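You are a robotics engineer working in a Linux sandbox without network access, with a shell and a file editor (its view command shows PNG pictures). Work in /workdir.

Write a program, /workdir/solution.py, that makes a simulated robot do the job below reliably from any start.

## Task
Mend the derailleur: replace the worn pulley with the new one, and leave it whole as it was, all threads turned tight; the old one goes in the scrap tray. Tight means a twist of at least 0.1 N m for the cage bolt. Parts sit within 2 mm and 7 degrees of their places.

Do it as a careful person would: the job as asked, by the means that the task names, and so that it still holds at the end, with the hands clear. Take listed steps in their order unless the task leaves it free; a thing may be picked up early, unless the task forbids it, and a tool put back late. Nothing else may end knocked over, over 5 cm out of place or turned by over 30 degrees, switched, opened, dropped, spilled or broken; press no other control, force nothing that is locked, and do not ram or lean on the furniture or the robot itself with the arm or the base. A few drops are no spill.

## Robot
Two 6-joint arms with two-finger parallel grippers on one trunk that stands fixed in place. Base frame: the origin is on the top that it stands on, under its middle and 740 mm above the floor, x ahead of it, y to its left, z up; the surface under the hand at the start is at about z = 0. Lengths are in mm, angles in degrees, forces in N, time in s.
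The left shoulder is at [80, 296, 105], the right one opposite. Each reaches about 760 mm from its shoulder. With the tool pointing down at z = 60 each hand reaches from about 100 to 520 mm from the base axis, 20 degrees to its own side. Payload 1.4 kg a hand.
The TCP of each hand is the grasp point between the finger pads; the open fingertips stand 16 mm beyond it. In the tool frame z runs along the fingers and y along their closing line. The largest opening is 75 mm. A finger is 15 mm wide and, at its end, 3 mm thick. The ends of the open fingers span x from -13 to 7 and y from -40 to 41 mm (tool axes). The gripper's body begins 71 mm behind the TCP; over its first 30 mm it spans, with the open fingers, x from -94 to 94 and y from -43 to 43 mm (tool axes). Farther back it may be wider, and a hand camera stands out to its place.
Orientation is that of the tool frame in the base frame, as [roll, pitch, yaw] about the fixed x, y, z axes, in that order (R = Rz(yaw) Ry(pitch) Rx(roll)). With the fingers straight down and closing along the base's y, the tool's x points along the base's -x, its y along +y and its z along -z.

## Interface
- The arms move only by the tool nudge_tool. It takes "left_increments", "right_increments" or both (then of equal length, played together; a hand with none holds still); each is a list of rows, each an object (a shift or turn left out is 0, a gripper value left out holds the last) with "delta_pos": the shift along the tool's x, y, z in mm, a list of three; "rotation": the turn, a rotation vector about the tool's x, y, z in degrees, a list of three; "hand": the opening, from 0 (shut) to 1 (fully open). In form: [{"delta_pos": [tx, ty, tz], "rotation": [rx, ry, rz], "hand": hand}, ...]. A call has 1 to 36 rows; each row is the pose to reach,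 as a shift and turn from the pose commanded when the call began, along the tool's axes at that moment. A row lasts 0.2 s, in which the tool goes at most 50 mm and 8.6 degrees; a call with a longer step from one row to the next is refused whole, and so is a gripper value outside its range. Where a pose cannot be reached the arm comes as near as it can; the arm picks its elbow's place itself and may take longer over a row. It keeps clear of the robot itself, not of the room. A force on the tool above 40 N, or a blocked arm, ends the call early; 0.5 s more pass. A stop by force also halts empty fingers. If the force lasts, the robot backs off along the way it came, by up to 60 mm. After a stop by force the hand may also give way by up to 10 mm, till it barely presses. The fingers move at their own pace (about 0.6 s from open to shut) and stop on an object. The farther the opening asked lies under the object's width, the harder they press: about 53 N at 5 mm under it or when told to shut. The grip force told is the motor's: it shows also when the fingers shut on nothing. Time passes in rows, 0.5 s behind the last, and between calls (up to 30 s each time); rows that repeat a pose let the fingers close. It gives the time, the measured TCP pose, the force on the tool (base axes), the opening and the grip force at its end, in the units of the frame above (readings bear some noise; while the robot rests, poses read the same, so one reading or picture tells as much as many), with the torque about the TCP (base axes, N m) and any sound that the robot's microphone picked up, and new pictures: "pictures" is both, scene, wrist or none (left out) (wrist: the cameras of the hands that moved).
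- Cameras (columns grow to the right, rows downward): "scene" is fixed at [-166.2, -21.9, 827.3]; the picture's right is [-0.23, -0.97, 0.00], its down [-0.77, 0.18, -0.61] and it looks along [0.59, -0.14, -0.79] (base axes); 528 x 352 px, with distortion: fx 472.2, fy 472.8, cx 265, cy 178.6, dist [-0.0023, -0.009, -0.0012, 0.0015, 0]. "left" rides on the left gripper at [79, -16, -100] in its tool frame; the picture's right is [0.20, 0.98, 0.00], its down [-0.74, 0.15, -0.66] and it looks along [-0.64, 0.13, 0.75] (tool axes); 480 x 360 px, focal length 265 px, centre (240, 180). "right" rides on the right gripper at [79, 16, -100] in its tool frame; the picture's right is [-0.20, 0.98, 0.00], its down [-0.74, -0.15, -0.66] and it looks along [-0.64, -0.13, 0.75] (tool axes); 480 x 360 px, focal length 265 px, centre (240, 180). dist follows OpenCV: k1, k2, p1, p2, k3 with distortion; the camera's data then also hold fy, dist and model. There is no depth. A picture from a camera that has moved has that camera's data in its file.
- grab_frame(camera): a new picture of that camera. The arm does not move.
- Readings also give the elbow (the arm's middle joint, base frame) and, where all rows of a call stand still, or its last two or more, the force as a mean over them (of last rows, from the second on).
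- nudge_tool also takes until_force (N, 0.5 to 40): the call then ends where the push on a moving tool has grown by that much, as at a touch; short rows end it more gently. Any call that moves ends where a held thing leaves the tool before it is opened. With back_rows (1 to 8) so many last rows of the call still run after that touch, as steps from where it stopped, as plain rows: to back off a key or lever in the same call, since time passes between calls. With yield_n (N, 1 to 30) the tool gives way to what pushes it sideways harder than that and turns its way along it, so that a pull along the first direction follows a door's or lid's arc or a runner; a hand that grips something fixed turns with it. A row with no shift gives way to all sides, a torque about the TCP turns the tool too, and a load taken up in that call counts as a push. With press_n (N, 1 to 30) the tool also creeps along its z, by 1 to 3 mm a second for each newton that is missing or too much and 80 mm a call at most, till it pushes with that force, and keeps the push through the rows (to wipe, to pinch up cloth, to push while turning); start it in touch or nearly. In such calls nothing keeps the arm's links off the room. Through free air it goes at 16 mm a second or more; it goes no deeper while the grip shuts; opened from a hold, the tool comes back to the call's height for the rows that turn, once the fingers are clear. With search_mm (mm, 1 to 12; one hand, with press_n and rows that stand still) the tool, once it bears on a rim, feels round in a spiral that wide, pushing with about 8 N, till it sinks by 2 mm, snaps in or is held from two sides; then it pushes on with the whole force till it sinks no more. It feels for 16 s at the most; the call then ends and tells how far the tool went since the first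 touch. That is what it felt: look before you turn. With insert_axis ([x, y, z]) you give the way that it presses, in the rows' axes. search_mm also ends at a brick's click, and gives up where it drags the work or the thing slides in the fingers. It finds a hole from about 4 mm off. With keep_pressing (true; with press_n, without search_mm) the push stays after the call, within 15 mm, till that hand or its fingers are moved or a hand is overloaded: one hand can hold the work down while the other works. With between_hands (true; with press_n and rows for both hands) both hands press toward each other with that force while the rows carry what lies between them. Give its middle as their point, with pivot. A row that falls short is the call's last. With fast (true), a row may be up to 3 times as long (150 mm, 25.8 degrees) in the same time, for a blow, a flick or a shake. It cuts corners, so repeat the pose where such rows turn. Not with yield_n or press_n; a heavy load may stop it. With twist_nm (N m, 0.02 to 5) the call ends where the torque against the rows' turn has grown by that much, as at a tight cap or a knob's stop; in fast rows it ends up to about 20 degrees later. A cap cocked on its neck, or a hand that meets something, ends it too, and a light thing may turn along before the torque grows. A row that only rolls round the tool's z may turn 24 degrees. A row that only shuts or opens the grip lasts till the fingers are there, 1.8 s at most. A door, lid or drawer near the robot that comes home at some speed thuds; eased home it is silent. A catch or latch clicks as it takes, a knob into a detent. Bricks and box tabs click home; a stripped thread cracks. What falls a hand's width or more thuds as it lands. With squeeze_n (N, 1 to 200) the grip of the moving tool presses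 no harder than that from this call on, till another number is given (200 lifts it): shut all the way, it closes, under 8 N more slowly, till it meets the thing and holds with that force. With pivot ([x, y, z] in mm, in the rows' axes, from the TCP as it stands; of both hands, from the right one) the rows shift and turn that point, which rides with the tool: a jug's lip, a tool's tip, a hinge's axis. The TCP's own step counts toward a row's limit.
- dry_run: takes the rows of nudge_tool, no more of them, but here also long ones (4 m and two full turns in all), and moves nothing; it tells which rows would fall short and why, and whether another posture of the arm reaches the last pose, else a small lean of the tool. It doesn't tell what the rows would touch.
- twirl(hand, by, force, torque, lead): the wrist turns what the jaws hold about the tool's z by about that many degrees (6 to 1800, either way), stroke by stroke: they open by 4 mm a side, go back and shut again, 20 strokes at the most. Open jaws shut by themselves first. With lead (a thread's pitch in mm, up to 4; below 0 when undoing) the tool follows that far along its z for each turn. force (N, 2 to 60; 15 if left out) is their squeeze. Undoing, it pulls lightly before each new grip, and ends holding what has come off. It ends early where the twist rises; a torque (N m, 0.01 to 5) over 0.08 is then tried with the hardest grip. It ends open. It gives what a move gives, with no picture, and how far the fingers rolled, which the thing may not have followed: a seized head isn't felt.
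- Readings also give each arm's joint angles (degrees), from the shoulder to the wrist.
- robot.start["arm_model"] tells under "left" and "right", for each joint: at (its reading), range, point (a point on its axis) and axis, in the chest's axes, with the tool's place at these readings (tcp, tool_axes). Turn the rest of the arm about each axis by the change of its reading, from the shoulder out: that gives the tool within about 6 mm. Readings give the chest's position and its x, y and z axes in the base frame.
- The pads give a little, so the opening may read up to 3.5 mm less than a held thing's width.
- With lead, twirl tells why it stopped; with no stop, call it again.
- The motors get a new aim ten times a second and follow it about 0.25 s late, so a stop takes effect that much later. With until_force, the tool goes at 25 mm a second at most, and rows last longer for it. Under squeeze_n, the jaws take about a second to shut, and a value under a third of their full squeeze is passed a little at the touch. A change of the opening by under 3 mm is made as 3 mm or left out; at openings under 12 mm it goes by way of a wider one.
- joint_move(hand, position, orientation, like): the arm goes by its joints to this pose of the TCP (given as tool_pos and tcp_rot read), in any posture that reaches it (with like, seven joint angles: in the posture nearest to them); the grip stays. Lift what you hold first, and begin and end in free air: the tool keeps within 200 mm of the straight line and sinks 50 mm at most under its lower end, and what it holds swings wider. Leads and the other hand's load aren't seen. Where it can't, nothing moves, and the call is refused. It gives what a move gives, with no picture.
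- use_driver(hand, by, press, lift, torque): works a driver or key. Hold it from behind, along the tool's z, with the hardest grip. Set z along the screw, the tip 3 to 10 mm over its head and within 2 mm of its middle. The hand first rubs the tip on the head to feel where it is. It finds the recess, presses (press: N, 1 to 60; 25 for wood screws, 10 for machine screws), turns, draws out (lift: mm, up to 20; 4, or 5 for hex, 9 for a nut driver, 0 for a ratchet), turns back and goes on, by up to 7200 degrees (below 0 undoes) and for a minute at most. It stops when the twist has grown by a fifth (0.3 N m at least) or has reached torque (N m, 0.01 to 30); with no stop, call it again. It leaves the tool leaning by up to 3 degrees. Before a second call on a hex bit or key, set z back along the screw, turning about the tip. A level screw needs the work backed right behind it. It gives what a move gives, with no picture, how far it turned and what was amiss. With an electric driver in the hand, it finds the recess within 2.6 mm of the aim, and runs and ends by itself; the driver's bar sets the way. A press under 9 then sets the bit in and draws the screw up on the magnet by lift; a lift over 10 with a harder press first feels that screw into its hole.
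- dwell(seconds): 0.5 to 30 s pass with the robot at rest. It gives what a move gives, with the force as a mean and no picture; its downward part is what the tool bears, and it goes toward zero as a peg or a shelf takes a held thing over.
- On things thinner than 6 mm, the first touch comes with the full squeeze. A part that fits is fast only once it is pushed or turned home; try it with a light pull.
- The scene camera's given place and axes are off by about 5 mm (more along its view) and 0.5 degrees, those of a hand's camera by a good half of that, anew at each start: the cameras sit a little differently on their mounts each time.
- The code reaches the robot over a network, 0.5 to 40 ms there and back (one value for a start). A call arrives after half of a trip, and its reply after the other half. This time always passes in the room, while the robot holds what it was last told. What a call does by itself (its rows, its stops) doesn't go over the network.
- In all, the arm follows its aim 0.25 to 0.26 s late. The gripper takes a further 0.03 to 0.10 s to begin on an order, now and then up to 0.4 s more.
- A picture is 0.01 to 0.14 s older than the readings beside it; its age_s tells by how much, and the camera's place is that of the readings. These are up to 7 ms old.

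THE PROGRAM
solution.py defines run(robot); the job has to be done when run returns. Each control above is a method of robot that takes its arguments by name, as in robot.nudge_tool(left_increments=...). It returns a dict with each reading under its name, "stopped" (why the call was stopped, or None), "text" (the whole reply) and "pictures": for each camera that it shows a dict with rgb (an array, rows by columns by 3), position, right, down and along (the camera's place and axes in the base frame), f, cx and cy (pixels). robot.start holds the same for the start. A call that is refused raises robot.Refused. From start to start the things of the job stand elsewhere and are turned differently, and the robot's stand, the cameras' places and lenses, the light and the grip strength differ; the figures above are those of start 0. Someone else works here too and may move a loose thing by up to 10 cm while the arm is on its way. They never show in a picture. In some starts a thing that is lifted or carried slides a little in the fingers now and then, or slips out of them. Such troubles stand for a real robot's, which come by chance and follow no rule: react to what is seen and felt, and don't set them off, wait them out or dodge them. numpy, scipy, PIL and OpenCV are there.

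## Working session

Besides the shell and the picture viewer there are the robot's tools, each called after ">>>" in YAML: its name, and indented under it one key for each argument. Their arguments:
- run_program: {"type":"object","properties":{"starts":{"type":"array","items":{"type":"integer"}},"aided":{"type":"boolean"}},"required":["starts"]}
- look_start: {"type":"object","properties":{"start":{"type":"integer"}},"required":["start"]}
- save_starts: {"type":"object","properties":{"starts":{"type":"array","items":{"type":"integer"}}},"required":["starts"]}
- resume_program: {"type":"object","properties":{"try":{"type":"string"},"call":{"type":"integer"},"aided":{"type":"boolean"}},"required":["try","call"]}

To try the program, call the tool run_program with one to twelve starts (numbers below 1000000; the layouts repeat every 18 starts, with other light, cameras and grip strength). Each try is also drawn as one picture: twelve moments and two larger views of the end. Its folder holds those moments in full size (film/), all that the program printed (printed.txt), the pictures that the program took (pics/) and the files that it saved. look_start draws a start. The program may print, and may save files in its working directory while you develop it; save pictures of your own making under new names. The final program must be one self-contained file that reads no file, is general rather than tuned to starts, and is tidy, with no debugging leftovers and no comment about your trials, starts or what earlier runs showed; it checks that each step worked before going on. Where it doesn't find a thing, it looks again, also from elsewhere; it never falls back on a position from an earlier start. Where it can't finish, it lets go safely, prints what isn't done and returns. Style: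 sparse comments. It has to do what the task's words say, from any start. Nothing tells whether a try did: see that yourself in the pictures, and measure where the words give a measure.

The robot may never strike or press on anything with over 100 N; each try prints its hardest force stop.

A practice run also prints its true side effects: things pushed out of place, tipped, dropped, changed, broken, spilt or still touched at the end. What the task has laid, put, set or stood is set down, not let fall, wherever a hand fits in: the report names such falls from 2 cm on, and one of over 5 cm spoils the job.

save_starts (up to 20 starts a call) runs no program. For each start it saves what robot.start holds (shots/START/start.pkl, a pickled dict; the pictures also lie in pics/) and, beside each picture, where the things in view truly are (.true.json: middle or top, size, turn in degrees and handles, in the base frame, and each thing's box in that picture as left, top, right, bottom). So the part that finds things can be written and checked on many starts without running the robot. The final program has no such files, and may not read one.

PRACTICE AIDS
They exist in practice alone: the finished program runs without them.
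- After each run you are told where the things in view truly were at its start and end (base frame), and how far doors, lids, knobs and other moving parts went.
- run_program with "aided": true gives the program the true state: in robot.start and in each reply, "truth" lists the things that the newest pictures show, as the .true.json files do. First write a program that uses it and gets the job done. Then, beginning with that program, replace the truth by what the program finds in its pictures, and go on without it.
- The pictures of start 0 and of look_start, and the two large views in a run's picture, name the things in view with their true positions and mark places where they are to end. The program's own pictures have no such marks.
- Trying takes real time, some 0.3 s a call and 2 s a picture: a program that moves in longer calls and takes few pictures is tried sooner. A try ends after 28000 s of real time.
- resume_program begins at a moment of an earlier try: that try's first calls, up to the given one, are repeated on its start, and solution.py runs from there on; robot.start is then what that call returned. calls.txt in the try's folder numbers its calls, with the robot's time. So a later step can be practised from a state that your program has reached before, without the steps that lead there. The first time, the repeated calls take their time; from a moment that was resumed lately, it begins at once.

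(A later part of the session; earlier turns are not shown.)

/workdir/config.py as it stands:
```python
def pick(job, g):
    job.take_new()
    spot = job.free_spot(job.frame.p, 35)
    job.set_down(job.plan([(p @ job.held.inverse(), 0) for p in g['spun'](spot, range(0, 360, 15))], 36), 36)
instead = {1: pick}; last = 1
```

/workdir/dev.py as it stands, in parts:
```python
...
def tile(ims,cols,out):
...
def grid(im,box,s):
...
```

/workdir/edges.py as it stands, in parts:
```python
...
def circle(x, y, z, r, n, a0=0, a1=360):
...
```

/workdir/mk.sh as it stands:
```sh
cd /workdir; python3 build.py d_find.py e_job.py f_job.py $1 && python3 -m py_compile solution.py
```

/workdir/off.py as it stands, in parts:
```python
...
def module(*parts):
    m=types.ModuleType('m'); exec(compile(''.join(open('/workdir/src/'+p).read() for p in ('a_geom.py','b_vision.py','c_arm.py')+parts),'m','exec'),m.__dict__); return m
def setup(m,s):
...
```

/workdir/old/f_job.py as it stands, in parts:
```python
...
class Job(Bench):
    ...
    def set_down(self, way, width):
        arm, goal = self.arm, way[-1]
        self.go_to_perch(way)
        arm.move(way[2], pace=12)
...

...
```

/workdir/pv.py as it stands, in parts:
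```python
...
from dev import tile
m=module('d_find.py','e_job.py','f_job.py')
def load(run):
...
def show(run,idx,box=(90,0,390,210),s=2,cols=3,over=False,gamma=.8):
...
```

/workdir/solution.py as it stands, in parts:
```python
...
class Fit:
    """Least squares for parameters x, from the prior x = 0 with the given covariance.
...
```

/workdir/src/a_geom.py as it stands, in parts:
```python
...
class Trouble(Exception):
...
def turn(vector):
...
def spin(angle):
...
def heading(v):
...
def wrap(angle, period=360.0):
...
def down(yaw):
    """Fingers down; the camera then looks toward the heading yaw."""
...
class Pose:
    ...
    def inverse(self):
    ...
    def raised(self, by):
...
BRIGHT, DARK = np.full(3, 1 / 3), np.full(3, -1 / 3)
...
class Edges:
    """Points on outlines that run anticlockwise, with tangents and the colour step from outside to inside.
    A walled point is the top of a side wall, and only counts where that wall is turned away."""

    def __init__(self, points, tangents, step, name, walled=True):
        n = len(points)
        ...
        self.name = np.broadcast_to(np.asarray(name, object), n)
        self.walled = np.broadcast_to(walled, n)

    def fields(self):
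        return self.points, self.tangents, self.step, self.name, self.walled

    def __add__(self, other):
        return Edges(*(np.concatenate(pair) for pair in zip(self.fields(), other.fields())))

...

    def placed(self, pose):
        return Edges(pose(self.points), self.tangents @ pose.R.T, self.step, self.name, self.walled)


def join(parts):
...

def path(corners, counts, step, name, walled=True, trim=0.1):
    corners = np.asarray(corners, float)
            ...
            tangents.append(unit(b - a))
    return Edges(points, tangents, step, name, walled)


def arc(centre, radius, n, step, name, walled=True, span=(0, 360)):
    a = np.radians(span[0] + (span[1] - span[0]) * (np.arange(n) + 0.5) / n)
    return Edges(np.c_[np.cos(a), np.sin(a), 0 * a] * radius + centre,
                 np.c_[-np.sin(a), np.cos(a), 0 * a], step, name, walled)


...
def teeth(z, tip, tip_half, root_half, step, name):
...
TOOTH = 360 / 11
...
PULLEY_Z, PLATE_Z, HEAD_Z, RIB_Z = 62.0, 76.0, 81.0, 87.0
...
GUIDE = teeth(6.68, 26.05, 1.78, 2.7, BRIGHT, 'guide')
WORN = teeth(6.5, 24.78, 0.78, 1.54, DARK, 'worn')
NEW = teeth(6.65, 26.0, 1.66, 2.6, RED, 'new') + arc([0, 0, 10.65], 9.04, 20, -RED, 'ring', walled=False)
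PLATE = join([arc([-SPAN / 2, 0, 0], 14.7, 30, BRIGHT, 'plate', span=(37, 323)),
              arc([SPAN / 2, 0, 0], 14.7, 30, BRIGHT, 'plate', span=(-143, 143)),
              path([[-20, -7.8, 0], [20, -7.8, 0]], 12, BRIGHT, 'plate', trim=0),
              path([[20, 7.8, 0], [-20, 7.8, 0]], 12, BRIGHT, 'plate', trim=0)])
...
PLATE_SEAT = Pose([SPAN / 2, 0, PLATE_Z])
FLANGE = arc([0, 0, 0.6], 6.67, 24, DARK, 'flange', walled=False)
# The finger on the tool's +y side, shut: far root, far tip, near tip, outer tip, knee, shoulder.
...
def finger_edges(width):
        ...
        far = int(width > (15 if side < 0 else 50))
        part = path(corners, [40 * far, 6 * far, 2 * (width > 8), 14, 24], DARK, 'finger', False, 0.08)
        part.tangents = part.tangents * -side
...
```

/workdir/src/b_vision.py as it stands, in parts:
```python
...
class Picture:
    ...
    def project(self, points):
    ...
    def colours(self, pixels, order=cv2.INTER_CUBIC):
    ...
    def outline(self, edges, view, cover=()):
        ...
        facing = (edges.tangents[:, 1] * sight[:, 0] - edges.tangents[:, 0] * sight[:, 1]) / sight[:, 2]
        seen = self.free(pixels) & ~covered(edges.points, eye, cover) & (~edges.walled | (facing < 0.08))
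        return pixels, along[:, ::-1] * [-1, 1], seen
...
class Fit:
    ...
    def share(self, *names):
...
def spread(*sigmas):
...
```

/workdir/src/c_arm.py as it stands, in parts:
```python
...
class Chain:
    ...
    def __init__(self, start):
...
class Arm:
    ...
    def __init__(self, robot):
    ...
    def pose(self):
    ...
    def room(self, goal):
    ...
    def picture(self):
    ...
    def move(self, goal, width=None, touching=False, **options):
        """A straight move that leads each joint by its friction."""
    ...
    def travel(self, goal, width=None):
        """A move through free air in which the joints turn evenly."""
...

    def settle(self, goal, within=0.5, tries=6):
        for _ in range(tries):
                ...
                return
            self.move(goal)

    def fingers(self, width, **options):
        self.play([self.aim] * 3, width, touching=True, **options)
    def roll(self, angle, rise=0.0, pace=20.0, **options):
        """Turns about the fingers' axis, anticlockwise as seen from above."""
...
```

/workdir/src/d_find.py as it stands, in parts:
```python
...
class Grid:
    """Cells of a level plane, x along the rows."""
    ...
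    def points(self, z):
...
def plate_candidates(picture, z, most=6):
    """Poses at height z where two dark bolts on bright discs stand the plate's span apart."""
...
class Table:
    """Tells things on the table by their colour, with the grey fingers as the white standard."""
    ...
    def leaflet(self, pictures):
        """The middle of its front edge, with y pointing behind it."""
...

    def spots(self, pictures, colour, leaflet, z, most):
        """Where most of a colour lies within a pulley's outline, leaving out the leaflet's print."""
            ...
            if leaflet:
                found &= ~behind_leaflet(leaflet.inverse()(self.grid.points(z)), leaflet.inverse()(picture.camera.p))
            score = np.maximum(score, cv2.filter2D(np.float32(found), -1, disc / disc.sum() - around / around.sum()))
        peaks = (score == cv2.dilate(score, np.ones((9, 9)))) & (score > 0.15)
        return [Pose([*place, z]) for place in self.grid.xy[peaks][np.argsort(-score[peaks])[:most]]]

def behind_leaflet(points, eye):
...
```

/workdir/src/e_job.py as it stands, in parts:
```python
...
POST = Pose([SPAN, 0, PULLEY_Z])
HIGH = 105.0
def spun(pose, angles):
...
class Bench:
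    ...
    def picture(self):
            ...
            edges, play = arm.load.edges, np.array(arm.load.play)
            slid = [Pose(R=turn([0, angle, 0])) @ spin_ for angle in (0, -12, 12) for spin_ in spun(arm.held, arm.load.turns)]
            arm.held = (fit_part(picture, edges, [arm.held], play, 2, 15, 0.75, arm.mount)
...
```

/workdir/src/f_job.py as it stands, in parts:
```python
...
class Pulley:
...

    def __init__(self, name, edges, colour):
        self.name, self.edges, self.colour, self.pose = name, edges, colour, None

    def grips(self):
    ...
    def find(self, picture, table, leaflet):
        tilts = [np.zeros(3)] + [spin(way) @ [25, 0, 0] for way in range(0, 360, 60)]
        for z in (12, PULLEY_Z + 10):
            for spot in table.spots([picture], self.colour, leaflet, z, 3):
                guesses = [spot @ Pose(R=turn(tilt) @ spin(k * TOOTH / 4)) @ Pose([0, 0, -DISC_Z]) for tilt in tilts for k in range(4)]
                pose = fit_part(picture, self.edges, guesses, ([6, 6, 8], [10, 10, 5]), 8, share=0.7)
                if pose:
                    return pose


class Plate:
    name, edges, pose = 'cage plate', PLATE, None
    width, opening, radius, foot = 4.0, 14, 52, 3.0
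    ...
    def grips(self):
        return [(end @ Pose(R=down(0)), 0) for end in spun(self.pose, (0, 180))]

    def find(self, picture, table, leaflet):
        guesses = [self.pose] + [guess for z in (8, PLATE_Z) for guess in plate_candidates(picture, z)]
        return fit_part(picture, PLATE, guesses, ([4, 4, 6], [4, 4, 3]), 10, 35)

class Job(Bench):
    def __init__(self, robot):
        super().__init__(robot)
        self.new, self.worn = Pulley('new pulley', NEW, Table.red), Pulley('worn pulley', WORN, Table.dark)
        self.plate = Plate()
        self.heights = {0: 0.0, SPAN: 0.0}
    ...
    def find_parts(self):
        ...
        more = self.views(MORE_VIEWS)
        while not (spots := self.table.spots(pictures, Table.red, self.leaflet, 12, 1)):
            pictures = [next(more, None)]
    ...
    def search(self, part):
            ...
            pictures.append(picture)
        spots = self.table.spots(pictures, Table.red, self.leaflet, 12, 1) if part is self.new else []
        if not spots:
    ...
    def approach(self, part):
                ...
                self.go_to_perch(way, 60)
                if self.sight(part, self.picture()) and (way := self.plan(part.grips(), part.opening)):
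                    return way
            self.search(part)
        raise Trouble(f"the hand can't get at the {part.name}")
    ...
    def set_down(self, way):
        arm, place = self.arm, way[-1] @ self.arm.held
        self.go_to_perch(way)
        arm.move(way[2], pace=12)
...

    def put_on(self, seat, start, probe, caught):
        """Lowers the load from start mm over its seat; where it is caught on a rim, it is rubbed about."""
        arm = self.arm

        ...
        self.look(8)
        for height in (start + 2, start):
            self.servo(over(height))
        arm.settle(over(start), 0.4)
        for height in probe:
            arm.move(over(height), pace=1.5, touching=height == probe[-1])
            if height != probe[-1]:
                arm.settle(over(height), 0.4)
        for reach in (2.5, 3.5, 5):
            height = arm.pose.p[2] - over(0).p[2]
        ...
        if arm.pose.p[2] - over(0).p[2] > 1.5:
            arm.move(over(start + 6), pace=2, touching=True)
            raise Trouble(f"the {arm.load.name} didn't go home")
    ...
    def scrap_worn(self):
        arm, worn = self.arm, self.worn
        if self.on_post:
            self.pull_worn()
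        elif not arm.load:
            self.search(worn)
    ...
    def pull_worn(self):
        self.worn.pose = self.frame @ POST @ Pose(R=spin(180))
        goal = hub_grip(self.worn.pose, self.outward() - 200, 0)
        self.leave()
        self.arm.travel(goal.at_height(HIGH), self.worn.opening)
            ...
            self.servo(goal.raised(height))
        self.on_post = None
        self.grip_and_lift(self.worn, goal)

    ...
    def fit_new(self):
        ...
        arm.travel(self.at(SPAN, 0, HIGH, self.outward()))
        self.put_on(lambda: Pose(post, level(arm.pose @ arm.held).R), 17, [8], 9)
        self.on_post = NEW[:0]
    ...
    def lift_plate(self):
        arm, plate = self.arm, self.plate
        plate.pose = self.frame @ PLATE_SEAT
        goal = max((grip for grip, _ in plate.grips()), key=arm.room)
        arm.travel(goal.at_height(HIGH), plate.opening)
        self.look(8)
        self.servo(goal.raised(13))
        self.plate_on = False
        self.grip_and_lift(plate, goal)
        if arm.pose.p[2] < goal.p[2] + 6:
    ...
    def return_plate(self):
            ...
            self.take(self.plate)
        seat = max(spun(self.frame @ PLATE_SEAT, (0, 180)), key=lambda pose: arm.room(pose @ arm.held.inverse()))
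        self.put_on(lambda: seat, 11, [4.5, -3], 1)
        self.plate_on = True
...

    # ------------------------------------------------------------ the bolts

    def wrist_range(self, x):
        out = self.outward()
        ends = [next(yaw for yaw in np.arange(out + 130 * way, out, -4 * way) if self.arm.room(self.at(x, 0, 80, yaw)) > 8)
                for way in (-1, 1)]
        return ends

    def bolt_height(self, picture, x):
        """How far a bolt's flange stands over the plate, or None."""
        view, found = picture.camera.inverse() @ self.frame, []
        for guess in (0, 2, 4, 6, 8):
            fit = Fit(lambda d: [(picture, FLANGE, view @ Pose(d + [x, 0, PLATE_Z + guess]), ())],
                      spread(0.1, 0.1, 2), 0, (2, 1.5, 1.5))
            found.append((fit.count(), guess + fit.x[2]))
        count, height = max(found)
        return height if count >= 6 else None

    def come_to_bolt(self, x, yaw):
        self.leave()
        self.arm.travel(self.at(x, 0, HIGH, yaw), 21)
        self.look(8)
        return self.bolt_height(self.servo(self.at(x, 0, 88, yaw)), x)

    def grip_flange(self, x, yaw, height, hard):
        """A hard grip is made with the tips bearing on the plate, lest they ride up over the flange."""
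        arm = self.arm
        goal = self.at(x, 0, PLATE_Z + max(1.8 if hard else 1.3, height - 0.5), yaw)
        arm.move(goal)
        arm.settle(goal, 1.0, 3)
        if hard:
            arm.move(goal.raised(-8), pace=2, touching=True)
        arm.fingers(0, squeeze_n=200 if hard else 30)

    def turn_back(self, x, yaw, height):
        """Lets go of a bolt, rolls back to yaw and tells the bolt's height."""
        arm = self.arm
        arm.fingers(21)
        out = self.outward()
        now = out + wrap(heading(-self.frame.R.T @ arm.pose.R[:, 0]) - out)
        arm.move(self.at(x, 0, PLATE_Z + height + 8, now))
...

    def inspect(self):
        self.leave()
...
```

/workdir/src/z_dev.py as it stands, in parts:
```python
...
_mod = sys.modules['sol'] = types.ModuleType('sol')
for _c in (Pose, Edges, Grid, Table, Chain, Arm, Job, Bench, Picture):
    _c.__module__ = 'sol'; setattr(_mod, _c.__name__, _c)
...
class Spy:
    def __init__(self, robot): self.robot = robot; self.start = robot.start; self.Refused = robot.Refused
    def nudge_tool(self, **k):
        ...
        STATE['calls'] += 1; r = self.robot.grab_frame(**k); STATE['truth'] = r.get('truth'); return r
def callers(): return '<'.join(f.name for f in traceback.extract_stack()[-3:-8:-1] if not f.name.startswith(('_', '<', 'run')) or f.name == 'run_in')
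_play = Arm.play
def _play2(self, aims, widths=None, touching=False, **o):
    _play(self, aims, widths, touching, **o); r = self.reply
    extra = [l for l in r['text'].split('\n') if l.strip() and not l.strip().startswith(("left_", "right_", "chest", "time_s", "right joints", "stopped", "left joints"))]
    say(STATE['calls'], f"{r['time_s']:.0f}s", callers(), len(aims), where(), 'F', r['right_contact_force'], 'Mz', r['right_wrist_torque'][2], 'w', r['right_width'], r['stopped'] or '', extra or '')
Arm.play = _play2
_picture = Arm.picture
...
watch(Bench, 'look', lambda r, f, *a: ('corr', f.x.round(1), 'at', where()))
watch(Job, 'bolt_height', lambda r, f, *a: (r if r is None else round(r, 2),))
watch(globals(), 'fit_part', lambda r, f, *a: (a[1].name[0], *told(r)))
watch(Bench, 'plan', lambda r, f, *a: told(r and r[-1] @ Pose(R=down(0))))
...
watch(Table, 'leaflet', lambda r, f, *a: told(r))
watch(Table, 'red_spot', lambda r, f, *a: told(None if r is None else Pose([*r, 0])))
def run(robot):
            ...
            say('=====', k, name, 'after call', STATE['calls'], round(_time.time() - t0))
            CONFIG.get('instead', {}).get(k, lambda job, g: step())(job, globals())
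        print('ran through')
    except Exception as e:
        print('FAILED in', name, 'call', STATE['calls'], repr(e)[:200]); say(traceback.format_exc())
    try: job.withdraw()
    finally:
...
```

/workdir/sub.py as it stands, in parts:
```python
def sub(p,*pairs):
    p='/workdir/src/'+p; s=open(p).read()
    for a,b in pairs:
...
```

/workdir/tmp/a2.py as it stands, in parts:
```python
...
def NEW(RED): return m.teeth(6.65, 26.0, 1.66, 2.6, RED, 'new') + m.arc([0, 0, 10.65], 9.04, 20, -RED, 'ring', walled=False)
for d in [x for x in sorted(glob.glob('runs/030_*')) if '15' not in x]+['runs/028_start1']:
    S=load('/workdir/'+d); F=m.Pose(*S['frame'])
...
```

```bash
cd /workdir; python3 - <<'E'
from sub import sub
sub('c_arm.py',("def settle(self, goal, within=0.5, tries=6):","def settle(self, goal, within=0.5, tries=6, pace=25.0):"),
("""                return
            self.move(goal)
""","""                return
            self.move(goal, pace=pace)
"""))
sub('e_job.py',("slid = [Pose(R=turn([0, angle, 0])) @ spin_ for angle in (0, -12, 12) for spin_ in spun(arm.held, arm.load.turns)]",
"slid = [Pose(R=turn([0, angle, 0])) @ held for angle in (0, -12, 12) for held in spun(arm.held, arm.load.turns)]"))
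sub('f_job.py',
("name, edges, pose = 'cage plate', PLATE, None","name, edges, pose, seat = 'cage plate', PLATE, None, None"),
("return [(end @ Pose(R=down(0)), 0) for end in spun(self.pose, (0, 180))]","return [(self.pose @ Pose(R=down(yaw)), yaw / 6) for yaw in (0, 180)]"),
("""        guesses = [self.pose] + [guess for z in (8, PLATE_Z) for guess in plate_candidates(picture, z)]
""","""        guesses = [self.pose] + [max(spun(guess, (0, 180)), key=lambda pose: pose.R[:, 0] @ self.pose.R[:, 0])
                                 for z in (8, PLATE_Z) for guess in plate_candidates(picture, z)]
"""),
("""        arm, place = self.arm, way[-1] @ self.arm.held
""","""        arm, goal = self.arm, way[-1]
"""),
("""        self.picture()
        goal = max(way[-1], place @ arm.held.inverse(), key=lambda pose: arm.room(pose) > 0 and pose is not way[-1])
""",""),
("""    def put_on(self, seat, start, probe, caught):
        \"\"\"Lowers the load from start mm over its seat; where it is caught on a rim, it is rubbed about.\"\"\"
""","""    def put_on(self, seat, clear, poised, probe, caught):
        \"\"\"Lowers the load onto its seat by way of these heights; where it is caught on a rim, it is rubbed about.\"\"\"
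"""),
("""        for height in (start + 2, start):
            self.servo(over(height))
        arm.settle(over(start), 0.4)
        for height in probe:
            arm.move(over(height), pace=1.5, touching=height == probe[-1])
            if height != probe[-1]:
                arm.settle(over(height), 0.4)
""","""        for height in (clear + 2, clear):
            self.servo(over(height))
        arm.settle(over(clear), 0.4)
        arm.settle(over(poised), 0.4, pace=1.5)
        arm.move(over(probe), pace=1.5, touching=True)
"""),
("over(start + 6)","over(clear + 6)"),
("17, [8], 9)","17, 17, 8, 9)"),("11, [4.5, -3], 1)","11, 4.5, -3, 1)"),
("""        if self.on_post:
            self.pull_worn()
""","""        if not worn.pose:
            self.pull_worn()
"""),
("""        self.worn.pose = self.frame @ POST @ Pose(R=spin(180))
        goal = hub_grip(self.worn.pose, self.outward() - 200, 0)
""","""        pose = self.frame @ POST @ Pose(R=spin(180))
        goal = hub_grip(pose, self.outward() - 200, 0)
"""),
("        self.on_post = None\n        self.grip_and_lift(self.worn, goal)","        self.worn.pose, self.on_post = pose, None\n        self.grip_and_lift(self.worn, goal)"),
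("""        plate.pose = self.frame @ PLATE_SEAT
        goal = max((grip for grip, _ in plate.grips()), key=arm.room)
""","""        plate.seat = max(spun(self.frame @ PLATE_SEAT, (0, 180)), key=lambda pose: arm.room(pose @ Pose(R=down(0))))
        goal = plate.seat @ Pose(R=down(0))
"""),
("        self.plate_on = False\n        self.grip_and_lift(plate, goal)","        plate.pose, self.plate_on = plate.seat, False\n        self.grip_and_lift(plate, goal)"),
("max(spun(self.frame @ PLATE_SEAT, (0, 180)), key=lambda pose: arm.room(pose @ arm.held.inverse()))","max(spun(self.plate.seat, (0, 180)), key=lambda pose: arm.room(pose @ arm.held.inverse()) > 3)"),
)
s=open('src/f_job.py').read()
a,b=s.index('    # ------------------------------------------------------------ the bolts'),s.index('    def inspect(self):')
bolts='''    # ------------------------------------------------------------ the bolts

    def wrist_range(self, x):
        out = self.outward()
        return [next(yaw for yaw in np.arange(out + 130 * way, out, -4 * way) if self.arm.room(self.at(x, 0, 80, yaw)) > 8)
                for way in (-1, 1)]

    def gauge(self, picture, x, expected):
        """Brings up to date how far a bolt's flange stands over the plate."""
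        view, found = picture.camera.inverse() @ self.frame, []
        for guess in (0, 2, 4, 6, 8):
            fit = Fit(lambda d: [(picture, FLANGE, view @ Pose(d + [x, 0, PLATE_Z + guess]), ())],
                      spread(0.1, 0.1, 2), 0, (2, 1.5, 1.5))
            found.append((fit.count(), guess + fit.x[2]))
        count, height = max(found)
        expected = np.clip(expected, 0, THREAD)
        self.heights[x] = (expected + height) / 2 if count >= 6 else expected

    def come_to_bolt(self, x, yaw):
        self.leave()
        self.arm.travel(self.at(x, 0, HIGH, yaw), 21)
        self.look(8)
        self.gauge(self.servo(self.at(x, 0, 88, yaw)), x, self.heights[x])

    def grip_flange(self, x, yaw, hard):
        """A hard grip is made with the tips bearing on the plate, lest they ride up over the flange."""
        arm = self.arm
        goal = self.at(x, 0, PLATE_Z + max(1.8 if hard else 1.3, self.heights[x] - 0.5), yaw)
        arm.move(goal)
        arm.settle(goal, 1.0, 3)
        if hard:
            arm.move(goal.raised(-8), pace=2, touching=True)
        arm.fingers(0, squeeze_n=200 if hard else 30)

    def turn_back(self, x, yaw, risen=0.0):
        """Lets go of a bolt, rolls back to yaw and looks at it."""
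        arm, out = self.arm, self.outward()
        arm.fingers(21)
        now = out + wrap(heading(-self.frame.R.T @ arm.pose.R[:, 0]) - out)
        arm.move(self.at(x, 0, PLATE_Z + self.heights[x] + 8, now))
        arm.roll(yaw - now)
        self.gauge(self.look(), x, self.heights[x] + risen)

    def undo(self, x):
        low, high = self.wrist_range(x)
        rise = PITCH * (high - low) / 360
        self.come_to_bolt(x, low)
        left, free = THREAD - self.heights[x], 0
        for stroke in range(24):
            hard = self.heights[x] < 0.4 or stroke == 0 and left > THREAD - 1
            self.grip_flange(x, low, hard)
            self.arm.roll(high - low, rise, pace=8 if hard else 20, touching=True)
            self.turn_back(x, low, rise)
            free += self.heights[x] > THREAD - 0.45
            if free >= 3 and stroke * rise > left:
                return
        raise Trouble("a cage bolt won't come undone")

    def run_in(self, x):
        low, high = self.wrist_range(x)
        sink = PITCH * (high - low) / 360
        self.come_to_bolt(x, high)
        for _ in range(24):
            hard = self.heights[x] < 1.0
            self.grip_flange(x, high, hard)
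            self.arm.roll(low - high, -sink, touching=True, **({'pace': 8, 'twist_nm': 0.06} if hard else {}))
            stopped = self.arm.cut_short
            self.turn_back(x, high, -sink)
            if hard and stopped and self.heights[x] < 0.6:
                return
        raise Trouble("a cage bolt won't run down")

    def twist(self, step, count):
        """Turns clockwise in small steps and yields the torque against that, as a running mean."""
        readings = []
        for _ in range(count):
            self.arm.roll(-step, pace=1, touching=True)
            readings.append(self.arm.reply['right_wrist_torque'][2])
            if len(readings) >= 4:
                yield np.mean(readings[-4:])

    def tighten(self, x):
        """Turns the bolt on by its flange, then by its head till the wrist feels that it is tight."""
        arm, yaw, best = self.arm, self.wrist_range(x)[1] - 30, 0
        for k in range(4):
            if k and best < TIGHT / 2:
                self.run_in(x)
            self.come_to_bolt(x, yaw)
            self.grip_flange(x, yaw, hard=True)
            for _ in range(2):
                arm.roll(-15, pace=0.5, touching=True)
            self.turn_back(x, yaw)
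            idle = np.mean(list(self.twist(2, 6)))
            self.grip_head(x, yaw - 12)
            for torque in self.twist(2, 22):
                best = max(best, torque - idle)
                if best > TIGHT + 0.05 or arm.width > 6.8:
                    break
            self.turn_back(x, yaw)
            if best > TIGHT + 0.005 and self.heights[x] < 0.8:
                print(f'A cage bolt holds a twist of {best:.2f} N m.')
                return
        print(f'Not certain: a cage bolt was only felt to hold {best:.2f} N m.')

    def grip_head(self, x, yaw):
        """Grips the hexagon across its flats, found by feel."""
        arm = self.arm
        for k in range(4):
            goal = self.at(x, 0, PLATE_Z + 2.2, yaw - 20 * k)
            arm.move(goal, 16)
            arm.settle(goal, 0.6, 4)
            arm.fingers(0, squeeze_n=15)
            on_flats = arm.width < 7.1
            arm.fingers(16)
            if on_flats:
                break
        arm.fingers(0, squeeze_n=200)

'''
open('src/f_job.py','w').write(s[:a]+bolts+s[b:])
sub('z_dev.py',("Job, Bench, Picture):","Job, Bench, Picture, Pulley, Plate):"),
("watch(Job, 'bolt_height', lambda r, f, *a: (r if r is None else round(r, 2),))","watch(Job, 'gauge', lambda r, f, j, p, x, e: ('expected', round(e, 2), 'now', round(j.heights[x], 2)))"),
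("watch(globals(), 'fit_part', lambda r, f, *a: (a[1].name[0], *told(r)))","watch(globals(), 'fit_part', lambda r, f, *a: (a[1].name[0], *(told(r) if len(a) < 8 or r is None else ('in hand', r.p.round(1), 'axis', np.degrees(np.arcsin(r.R[:2, 2])).round(1), round(heading(r.R[:, 0]), 1)))))"),
("watch(Table, 'red_spot', lambda r, f, *a: told(None if r is None else Pose([*r, 0])))","watch(Table, 'spots', lambda r, f, *a: [told(p)[0] for p in r])\n_print = print\ndef print(*a, **k):\n    _print(*a, **k)\n    if 'file' not in k: say('PRINT', *a)"),
("""    _play(self, aims, widths, touching, **o); r = self.reply
    extra = [l for l in r['text'].split('\\n') if l.strip() and not l.strip().startswith(("left_", "right_", "chest", "time_s", "right joints", "stopped", "left joints"))]
    say(""","""    try: _play(self, aims, widths, touching, **o)
    finally: _tell(self, aims)
def _tell(self, aims):
    r = self.reply
    extra = [l for l in r['text'].split('\\n') if l.strip() and not l.strip().startswith(("left_", "right_", "chest", "time_s", "right joints", "stopped", "left joints", "stops so far"))]
    say("""),
("            CONFIG.get('instead', {}).get(k, lambda job, g: step())(job, globals())\n        print('ran through')",
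"            if not job.attempt(lambda: CONFIG.get('instead', {}).get(k, lambda job, g: step())(job, globals())): raise Trouble('gave up')\n        print('ran through')"),
("    try: job.withdraw()","    try: job.attempt(job.withdraw)"),
("    def __init__(self, robot): self.robot = robot;","    def __init__(self, robot): self.robot = robot;"),
("traceback.extract_stack()[-3:-8:-1] if not f.name.startswith(('_', '<', 'run'))","traceback.extract_stack()[-3:-10:-1] if not f.name.startswith(('_', '<', 'run', 'attempt', 'go', 'exec'))"),
)
E
echo > config.py; sh mk.sh z_dev.py; cat > tmp/a4.py <<'E'
import sys,time,types; sys.path.insert(0,'/workdir')
from pv import *
np.set_printoptions(suppress=True,precision=1,linewidth=200)
S=load('028_start1'); F=m.Pose(*S['frame'])
T=m.Table([picture(S,i) for i in range(6,14)],np.array([60,-300,0.]))
L=T.leaflet([picture(S,i) for i in range(6,14)])
worn=m.Pulley('w',m.WORN,m.Table.dark); new=m.Pulley('n',m.NEW,m.Table.red); pl=m.Plate(); pl.pose=F@m.Pose([80,-100,60])
for i in (6,7,8,9,10,40,41,44,45,46,48,49,50,53,58,62,63,65,70):
    p=picture(S,i); out=[]
    for part in (worn,new,pl):
        t=time.time(); r=part.find(p,T,L); out.append((f'{(F.inverse()@r).p} {r.tilt:.0f}' if r else '-').ljust(28)+f'{time.time()-t:.1f}s')
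    print(i,S['pics'][i]['who'][8:30].ljust(22),*out)
E
python3 tmp/a4.py
```

```text
6 look<views<survey      -                           0.6s -                           0.4s -                           0.1s
7 look<views<survey      -                           0.6s [ 69.6 -42.   -1. ] 0       0.1s -                           0.1s
8 look<views<survey      -                           0.6s [ 69.1 -42.3  -0. ] 0       0.1s -                           0.1s
9 look<views<survey      [272.3 -76.7   9.3] 48      0.2s [ 69.8 -43.9  -0.5] 1       0.1s -                           0.1s
10 look<views<survey      [ 741.7 -169.1   11.8] 22   0.1s -                           0.0s -                           0.1s
40 look<views<free_spot   -                           0.6s [ 68.5 -43.2   1. ] 0       0.1s -                           0.1s
41 look<remove_plate      [279.2 -21.8   6. ] 33      0.3s [ 63.1 -39.6  11.2] 0       0.1s [36.   0.  75.5] 1          0.1s
44 look<scrap_worn        [100.9  14.6  -0.2] 5       0.1s [ 67.4 -42.3   4.4] 1       0.1s -                           0.1s
45 look<servo<scrap_worn  [102.8  15.6   5.8] 3       0.1s [ 67.8 -42.5   2.9] 0       0.1s -                           0.1s
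46 look<servo<scrap_worn  -                           0.6s [ 68.  -42.6   1.9] 1       0.1s -                           0.1s
48 way_to_tray<scrap_worn -                           0.6s -                           0.1s -                           0.1s
49 scrap_worn             [-200.2   37.8    4.5] 1    0.1s -                           0.0s -                           0.1s
50 examine_new<take_new<f -                           0.6s [ 68.7 -43.1   1.9] 3       0.1s [  81.6 -134.9    4.6] 2    0.1s
53 examine_new<take_new<f -                           0.6s [-21.1 -63.    3. ] 1       0.1s [  81.7 -134.9    4.3] 2    0.1s
58 look<fit_new           [ 14.8 228.1  65.8] 28      0.5s -                           0.6s -                           0.1s
62 look<fit_new           -                           0.6s [72.4  0.3 61.6] 1          0.3s -                           0.1s
63 return_plate           [181.3  15.1  11.6] 51      0.3s -                           0.0s [  81.3 -134.5    3.5] 1    0.1s
65 look<return_plate      [194.3  53.9  12.6] 44      0.3s [72.6  0.2 61.4] 0          0.2s -                           0.1s
70 look<come_to_bolt<run_ [-127.1   66.5   19. ] 35   0.1s -                           0.5s -                           0.1s
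```

```bash
cd /workdir; cat > tmp/a5.py <<'E'
import sys,time,types; sys.path.insert(0,'/workdir')
from pv import *
np.set_printoptions(suppress=True,precision=1,linewidth=200)
S=load('028_start1'); F=m.Pose(*S['frame']); ims=[]
for i,e,g in ((49,m.WORN,[-200.2,37.8,4.5]),(54,m.NEW,[-21,-63,0]),(45,m.WORN,[72,0,62])):
    p=picture(S,i); r=m.fit_part(p,e,m.spun(F@m.Pose(g),(0,8,16,24)),([3]*3,[3,3,5]),8)
    G=m.Grid([-30,-30],[30,30],0.1); px=p.project(r(G.points(6.55))); im=np.clip(p.colours(px),0,255).astype(np.uint8)
    for rad in (18,20): cv2.circle(im,(300,300),rad*10,(0,255,0),1)
    ims.append(im)
    a=np.radians(m.TOOTH*(np.arange(11)+.5)); rr=np.arange(15,23,.1)
    pts=np.stack([np.cos(a)[:,None]*rr,np.sin(a)[:,None]*rr,6.55+0*a[:,None]*rr],-1); prof=p.colours(p.project(r(pts)))@e.step[0]
    eye=r.inverse()(p.camera.p)
    print([(round(float(rr[np.argmin(np.diff(q))]+.05),1),int((np.cos(b)*eye[0]+np.sin(b)*eye[1])>0)) for q,b in zip(prof,a)])
tile(ims,3,'/workdir/tmp/m.png')
E
python3 tmp/a5.py
```

```text
[(17.1, 0), (17.3, 0), (16.5, 0), (17.5, 0), (16.9, 0), (17.1, 1), (15.9, 1), (18.6, 1), (18.4, 1), (16.2, 1), (17.7, 1)]
[(18.9, 1), (19.1, 1), (18.9, 1), (18.9, 1), (19.0, 1), (18.7, 1), (18.9, 0), (19.2, 0), (19.0, 0), (18.6, 0), (18.8, 0)]
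[(17.2, 0), (17.2, 0), (17.1, 0), (17.4, 1), (16.1, 1), (15.9, 1), (16.0, 1), (18.2, 1), (17.5, 1), (17.7, 0), (17.3, 0)]
```

View /workdir/tmp/m.png

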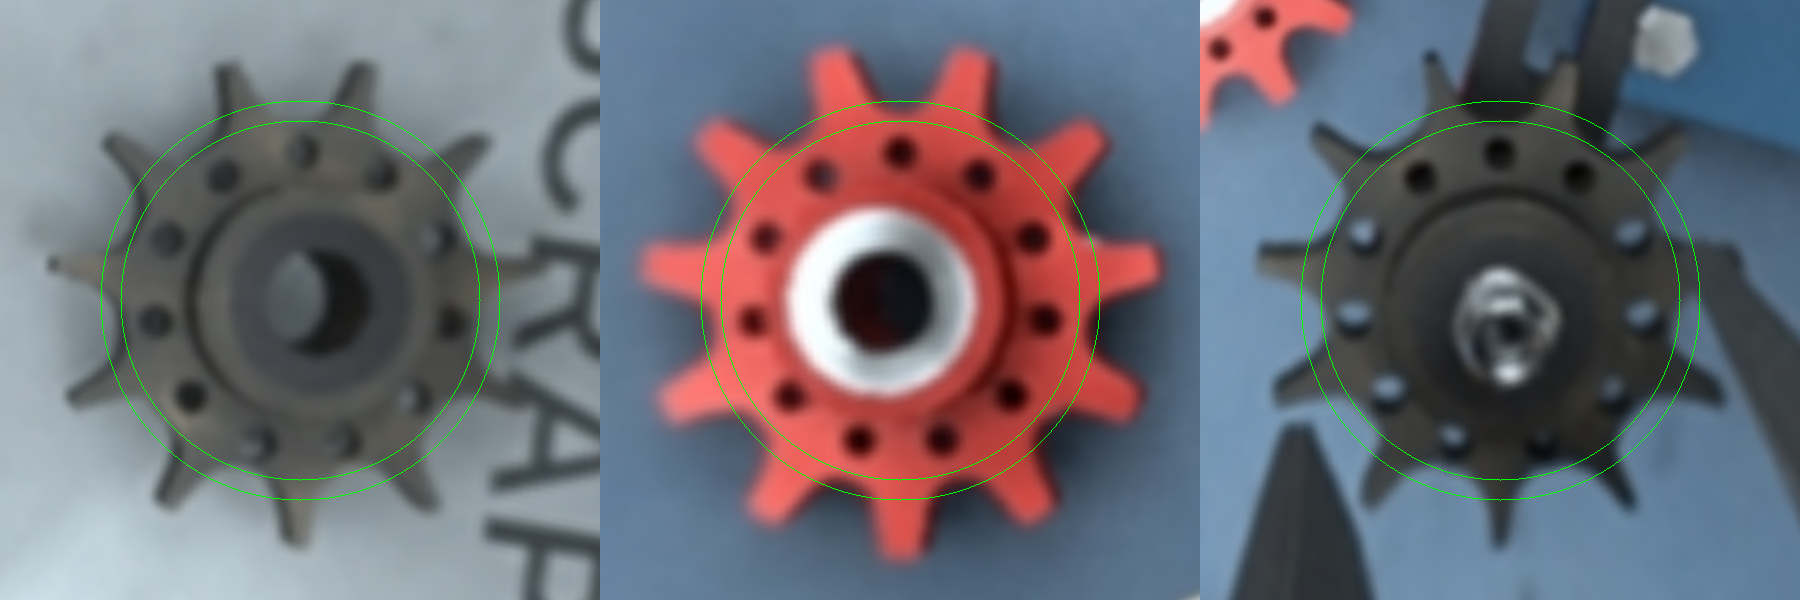

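```bash
cd /workdir; python3 - <<'E'
from sub import sub
sub('a_geom.py',
("""    A walled point is the top of a side wall, and only counts where that wall is turned away.\"\"\"

    def __init__(self, points, tangents, step, name, walled=True):""",
"""    The top of a side wall (wall 1) counts only where that wall is turned away, its foot (-1) only where it shows.\"\"\"

    def __init__(self, points, tangents, step, name, wall=1):"""),
("self.walled = np.broadcast_to(walled, n)","self.wall = np.broadcast_to(wall, n)"),
("self.step, self.name, self.walled\n\n    def __add__","self.step, self.name, self.wall\n\n    def __add__"),
("self.step, self.name, self.walled)","self.step, self.name, self.wall)"),
("def path(corners, counts, step, name, walled=True, trim=0.1):","def path(corners, counts, step, name, wall=1, trim=0.1):"),
("return Edges(points, tangents, step, name, walled)","return Edges(points, tangents, step, name, wall)"),
("def arc(centre, radius, n, step, name, walled=True, span=(0, 360)):","def arc(centre, radius, n, step, name, wall=1, span=(0, 360)):"),
("0 * a], step, name, walled)","0 * a], step, name, wall)"),
("'ring', walled=False)","'ring', wall=0)"),("'flange', walled=False)","'flange', wall=0)"),("'finger', False, 0.08)","'finger', 0, 0.08)"),
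("WORN = teeth(6.5, 24.78, 0.78, 1.54, DARK, 'worn')","""WORN = teeth(6.5, 24.78, 0.78, 1.54, DARK, 'worn') + join(
    arc([0, 0, z], 17.3, 11, DARK, 'worn', wall) for z, wall in ((6.5, 1), (3.5, -1)))"""))
sub('b_vision.py',("(~edges.walled | (facing < 0.08))","(edges.wall * (facing - 0.08) <= 0)"))
sub('f_job.py',("""        for z in (12, PULLEY_Z + 10):
            for spot in table.spots([picture], self.colour, leaflet, z, 3):
                guesses = [spot @ Pose(R=turn(tilt) @ spin(k * TOOTH / 4)) @ Pose([0, 0, -DISC_Z]) for tilt in tilts for k in range(4)]
                pose = fit_part(picture, self.edges, guesses, ([6, 6, 8], [10, 10, 5]), 8, share=0.7)
                if pose:
                    return pose
""","""        guesses = [spot @ Pose(R=turn(tilt) @ spin(k * TOOTH / 4)) @ Pose([0, 0, -DISC_Z])
                   for z in (12, PULLEY_Z + 8) for spot in table.spots([picture], self.colour, leaflet, z, 3)
                   for tilt in tilts for k in range(4)]
        return fit_part(picture, self.edges, guesses, ([6, 6, 8], [10, 10, 5]), 8, 27, 0.75)
"""))
E
cat >> tmp/a4.py <<'E'
E
python3 - <<'E'
s=open('/workdir/tmp/a4.py').read()
s=s.replace("worn=m.Pulley","""fits=[]; _i=m.Fit.__init__
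def _j(self,*a,**k): _i(self,*a,**k); fits.append(self)
m.Fit.__init__=_j
worn=m.Pulley""").replace("t=time.time(); r=","fits.clear(); t=time.time(); r=").replace("+f'{time.time()-t:.1f}s')","+str(max([(f.count(),round(f.share(),2)) for f in fits],default=0)).replace('np.float64','').ljust(14))")
open('/workdir/tmp/a4.py','w').write(s)
E
python3 tmp/a4.py
```

```text
6 look<views<survey      -                           (20, 0.49)     -                           (15, 0.37)     -                           (19, 0.41)    
7 look<views<survey      -                           (20, 0.49)     [ 69.6 -42.   -1. ] 0       (50, 1.0)      -                           (16, 0.47)    
8 look<views<survey      -                           (16, 0.48)     [ 69.1 -42.3  -0. ] 0       (51, 1.0)      -                           (22, 0.73)    
9 look<views<survey      [275.3 -78.7  10.2] 48      (36, 0.9)      [ 69.8 -43.9  -0.5] 1       (51, 1.0)      -                           (7, 0.15)     
10 look<views<survey      [ 739.8 -166.    12.6] 22   (35, 0.88)     -                           0              -                           (0, 0.0)      
40 look<views<free_spot   -                           (24, 0.62)     [ 68.5 -43.2   1. ] 0       (54, 1.0)      -                           (17, 0.37)    
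41 look<remove_plate      [279.  -21.4   6.2] 33      (34, 0.85)     [ 63.1 -39.6  11.2] 0       (46, 0.9)      [36.   0.  75.5] 1          (44, 0.71)    
44 look<scrap_worn        [71.1 -0.4 63.8] 1          (38, 0.88)     [ 67.4 -42.3   4.4] 1       (51, 0.91)     -                           (14, 0.29)    
45 look<servo<scrap_worn  [70.8 -0.6 64.1] 1          (32, 0.89)     [ 67.8 -42.5   2.9] 0       (51, 0.94)     -                           (11, 0.22)    
46 look<servo<scrap_worn  -                           (26, 0.63)     [ 68.  -42.6   1.9] 1       (55, 0.98)     -                           (16, 0.28)    
48 way_to_tray<scrap_worn -                           (21, 0.57)     -                           (13, 0.28)     -                           (0, 0.0)      
49 scrap_worn             [-200.2   37.7    4.5] 0    (41, 0.87)     -                           0              -                           (0, 0.0)      
50 examine_new<take_new<f -                           (15, 0.37)     [ 68.7 -43.1   1.9] 3       (53, 0.91)     [  81.6 -134.9    4.6] 2    (38, 0.81)    
53 examine_new<take_new<f -                           (15, 0.38)     [-21.1 -63.    3. ] 1       (49, 0.94)     [  81.7 -134.9    4.3] 2    (38, 0.83)    
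58 look<fit_new           [ 13.5 232.2  63.7] 28      (31, 0.84)     -                           (17, 0.44)     -                           (13, 0.26)    
62 look<fit_new           -                           (16, 0.39)     [72.4  0.3 61.6] 1          (56, 1.0)      -                           (15, 0.3)     
63 return_plate           -                           (25, 0.83)     -                           0              [  81.3 -134.5    3.5] 1    (66, 1.0)     
65 look<return_plate      [194.1  52.2  12.2] 44      (35, 0.88)     -                           (22, 0.92)     -                           (18, 0.32)    
70 look<come_to_bolt<run_ -                           (26, 0.84)     -                           (28, 0.53)     -                           (13, 0.27)    
```

```bash
cd /workdir; grep -E "leaflet|tray" runs/028_start1/trace.txt | head -3; python3 - <<'E'
from pv import *
S=load('028_start1'); print([(i,e['who'][8:26]) for i,e in enumerate(S['pics'])][:16])
show('028_start1',[9,10,41,58,65,70],box=(0,0,480,290),s=1.2)
E
```

```text
      leaflet [  6.8 232.9   0. ] axis [0. 0.] yaw 7.5
      tray [-200.2   42.8    0. ] axis [0. 0.] yaw -177.5
293 366s travel<travel<go_to_perch<way_to_tray<scrap_worn 20 [-193.1   13.5  125.1   -0.3   -0.   104.6] F [1.2, 0.5, -0.2] Mz 0.0 w 21.4  
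[(0, 'find_derailleur<fi'), (1, 'look<calibrate_arm'), (2, 'look<calibrate_arm'), (3, 'look<calibrate_arm'), (4, 'look<calibrate_arm'), (5, 'look<calibrate_arm'), (6, 'look<views<survey'), (7, 'look<views<survey'), (8, 'look<views<survey'), (9, 'look<views<survey'), (10, 'look<views<survey'), (11, 'look<views<survey'), (12, 'look<views<survey'), (13, 'look<views<survey'), (14, 'look<come_to_bolt<'), (15, 'look<servo<come_to')]
```

View /workdir/tmp/m.png

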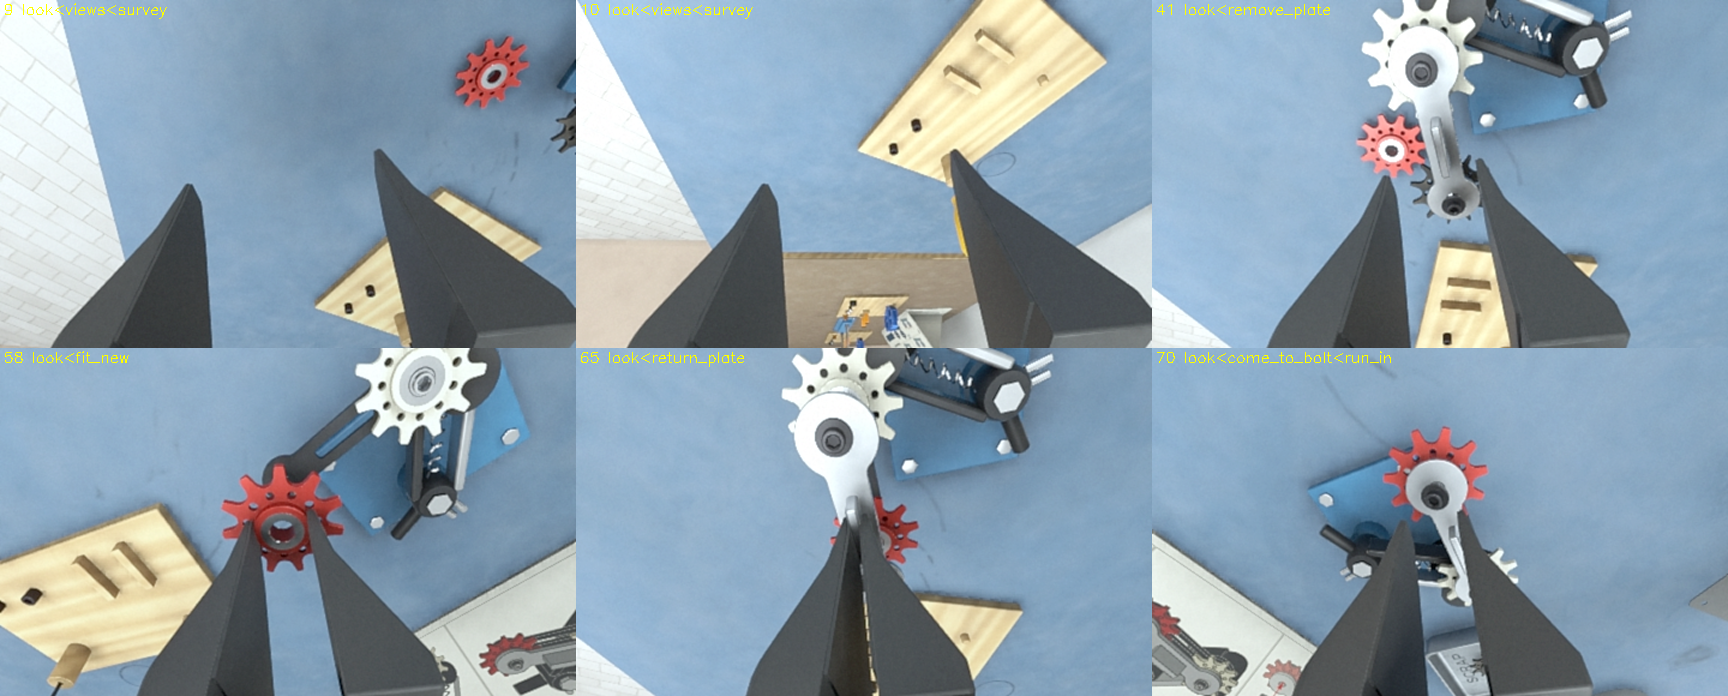

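```bash
cd /workdir; python3 - <<'E'
from sub import sub
sub('d_find.py',("def spots(self, pictures, colour, leaflet, z, most):","def spots(self, pictures, colour, leaflet, z, fill=0.15):"),
("(score > 0.15)","(score > fill)"),("[:most]]]","[:3]]]"))
sub('f_job.py',("""    def __init__(self, name, edges, colour):
        self.name, self.edges, self.colour, self.pose = name, edges, colour, None
""","""    def __init__(self, name, edges, colour, fill):
        self.name, self.edges, self.colour, self.fill, self.pose = name, edges, colour, fill, None
"""),("self.colour, leaflet, z, 3)","self.colour, leaflet, z, self.fill)"),
("""        self.new, self.worn = Pulley('new pulley', NEW, Table.red), Pulley('worn pulley', WORN, Table.dark)
""","""        self.new = Pulley('new pulley', NEW, Table.red, 0.15)
        self.worn = Pulley('worn pulley', WORN, Table.dark, 0.4)
"""),
("self.leaflet, 12, 1)):","self.leaflet, 12)):"),("self.leaflet, 12, 1) if","self.leaflet, 12) if"))
E
sed -i "s/m.Table.dark)/m.Table.dark,.4)/; s/m.Table.red)/m.Table.red,.15)/" tmp/a4.py; python3 tmp/a4.py | cut -c1-70; sh mk.sh z_dev.py
```

```text
6 look<views<survey      -                           (20, 0.49)     - 
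7 look<views<survey      -                           (20, 0.49)     [ 
8 look<views<survey      -                           (16, 0.48)     [ 
9 look<views<survey      -                           (8, 0.29)      [ 
10 look<views<survey      [ 739.8 -166.    12.6] 22   (35, 0.88)     -
40 look<views<free_spot   -                           (24, 0.62)     [
41 look<remove_plate      -                           (25, 0.78)     [
44 look<scrap_worn        [71.1 -0.4 63.8] 1          (38, 0.88)     [
45 look<servo<scrap_worn  [70.8 -0.6 64.1] 1          (32, 0.89)     [
46 look<servo<scrap_worn  -                           (26, 0.63)     [
48 way_to_tray<scrap_worn -                           (18, 0.43)     -
49 scrap_worn             [-200.2   37.7    4.5] 0    (41, 0.87)     -
50 examine_new<take_new<f -                           (15, 0.37)     [
53 examine_new<take_new<f -                           (15, 0.38)     [
58 look<fit_new           [ 13.5 232.2  63.7] 28      (31, 0.84)     -
62 look<fit_new           -                           (16, 0.38)     [
63 return_plate           -                           (8, 0.22)      -
65 look<return_plate      -                           (13, 0.54)     -
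70 look<come_to_bolt<run_ -                           (26, 0.84)     -
```

```bash
cd /workdir; python3 - <<'E'
from sub import sub
sub('d_find.py',("""                found &= ~behind_leaflet(leaflet.inverse()(self.grid.points(z)), leaflet.inverse()(picture.camera.p))
""","""                eye, points = leaflet.inverse()(picture.camera.p), leaflet.inverse()(self.grid.points(z))
                found &= ~behind_leaflet(eye + (points - eye) * (eye[2] - 12) / (eye[2] - z), eye)
"""))
sub('f_job.py',("""                   for tilt in tilts for k in range(4)]
""","""                   if np.linalg.norm(spot.p - picture.camera.p) < 350 for tilt in tilts for k in range(4)]
"""))
E
python3 tmp/a4.py | cut -c1-110 | grep -E "^(10|44|49|58|62|7) "; sh mk.sh z_dev.py; echo > config.py
```

```text
7 look<views<survey      -                           (14, 0.34)     [ 69.6 -42.   -1. ] 0       (50, 1.0)     
10 look<views<survey      -                           0              -                           0            
44 look<scrap_worn        [71.1 -0.4 63.8] 1          (38, 0.88)     [ 67.4 -42.3   4.4] 1       (51, 0.91)   
49 scrap_worn             [-200.2   37.7    4.5] 0    (41, 0.87)     -                           0            
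58 look<fit_new           -                           (14, 0.38)     -                           (17, 0.44)   
62 look<fit_new           -                           (16, 0.38)     [72.4  0.3 61.6] 1          (56, 1.0)    
```

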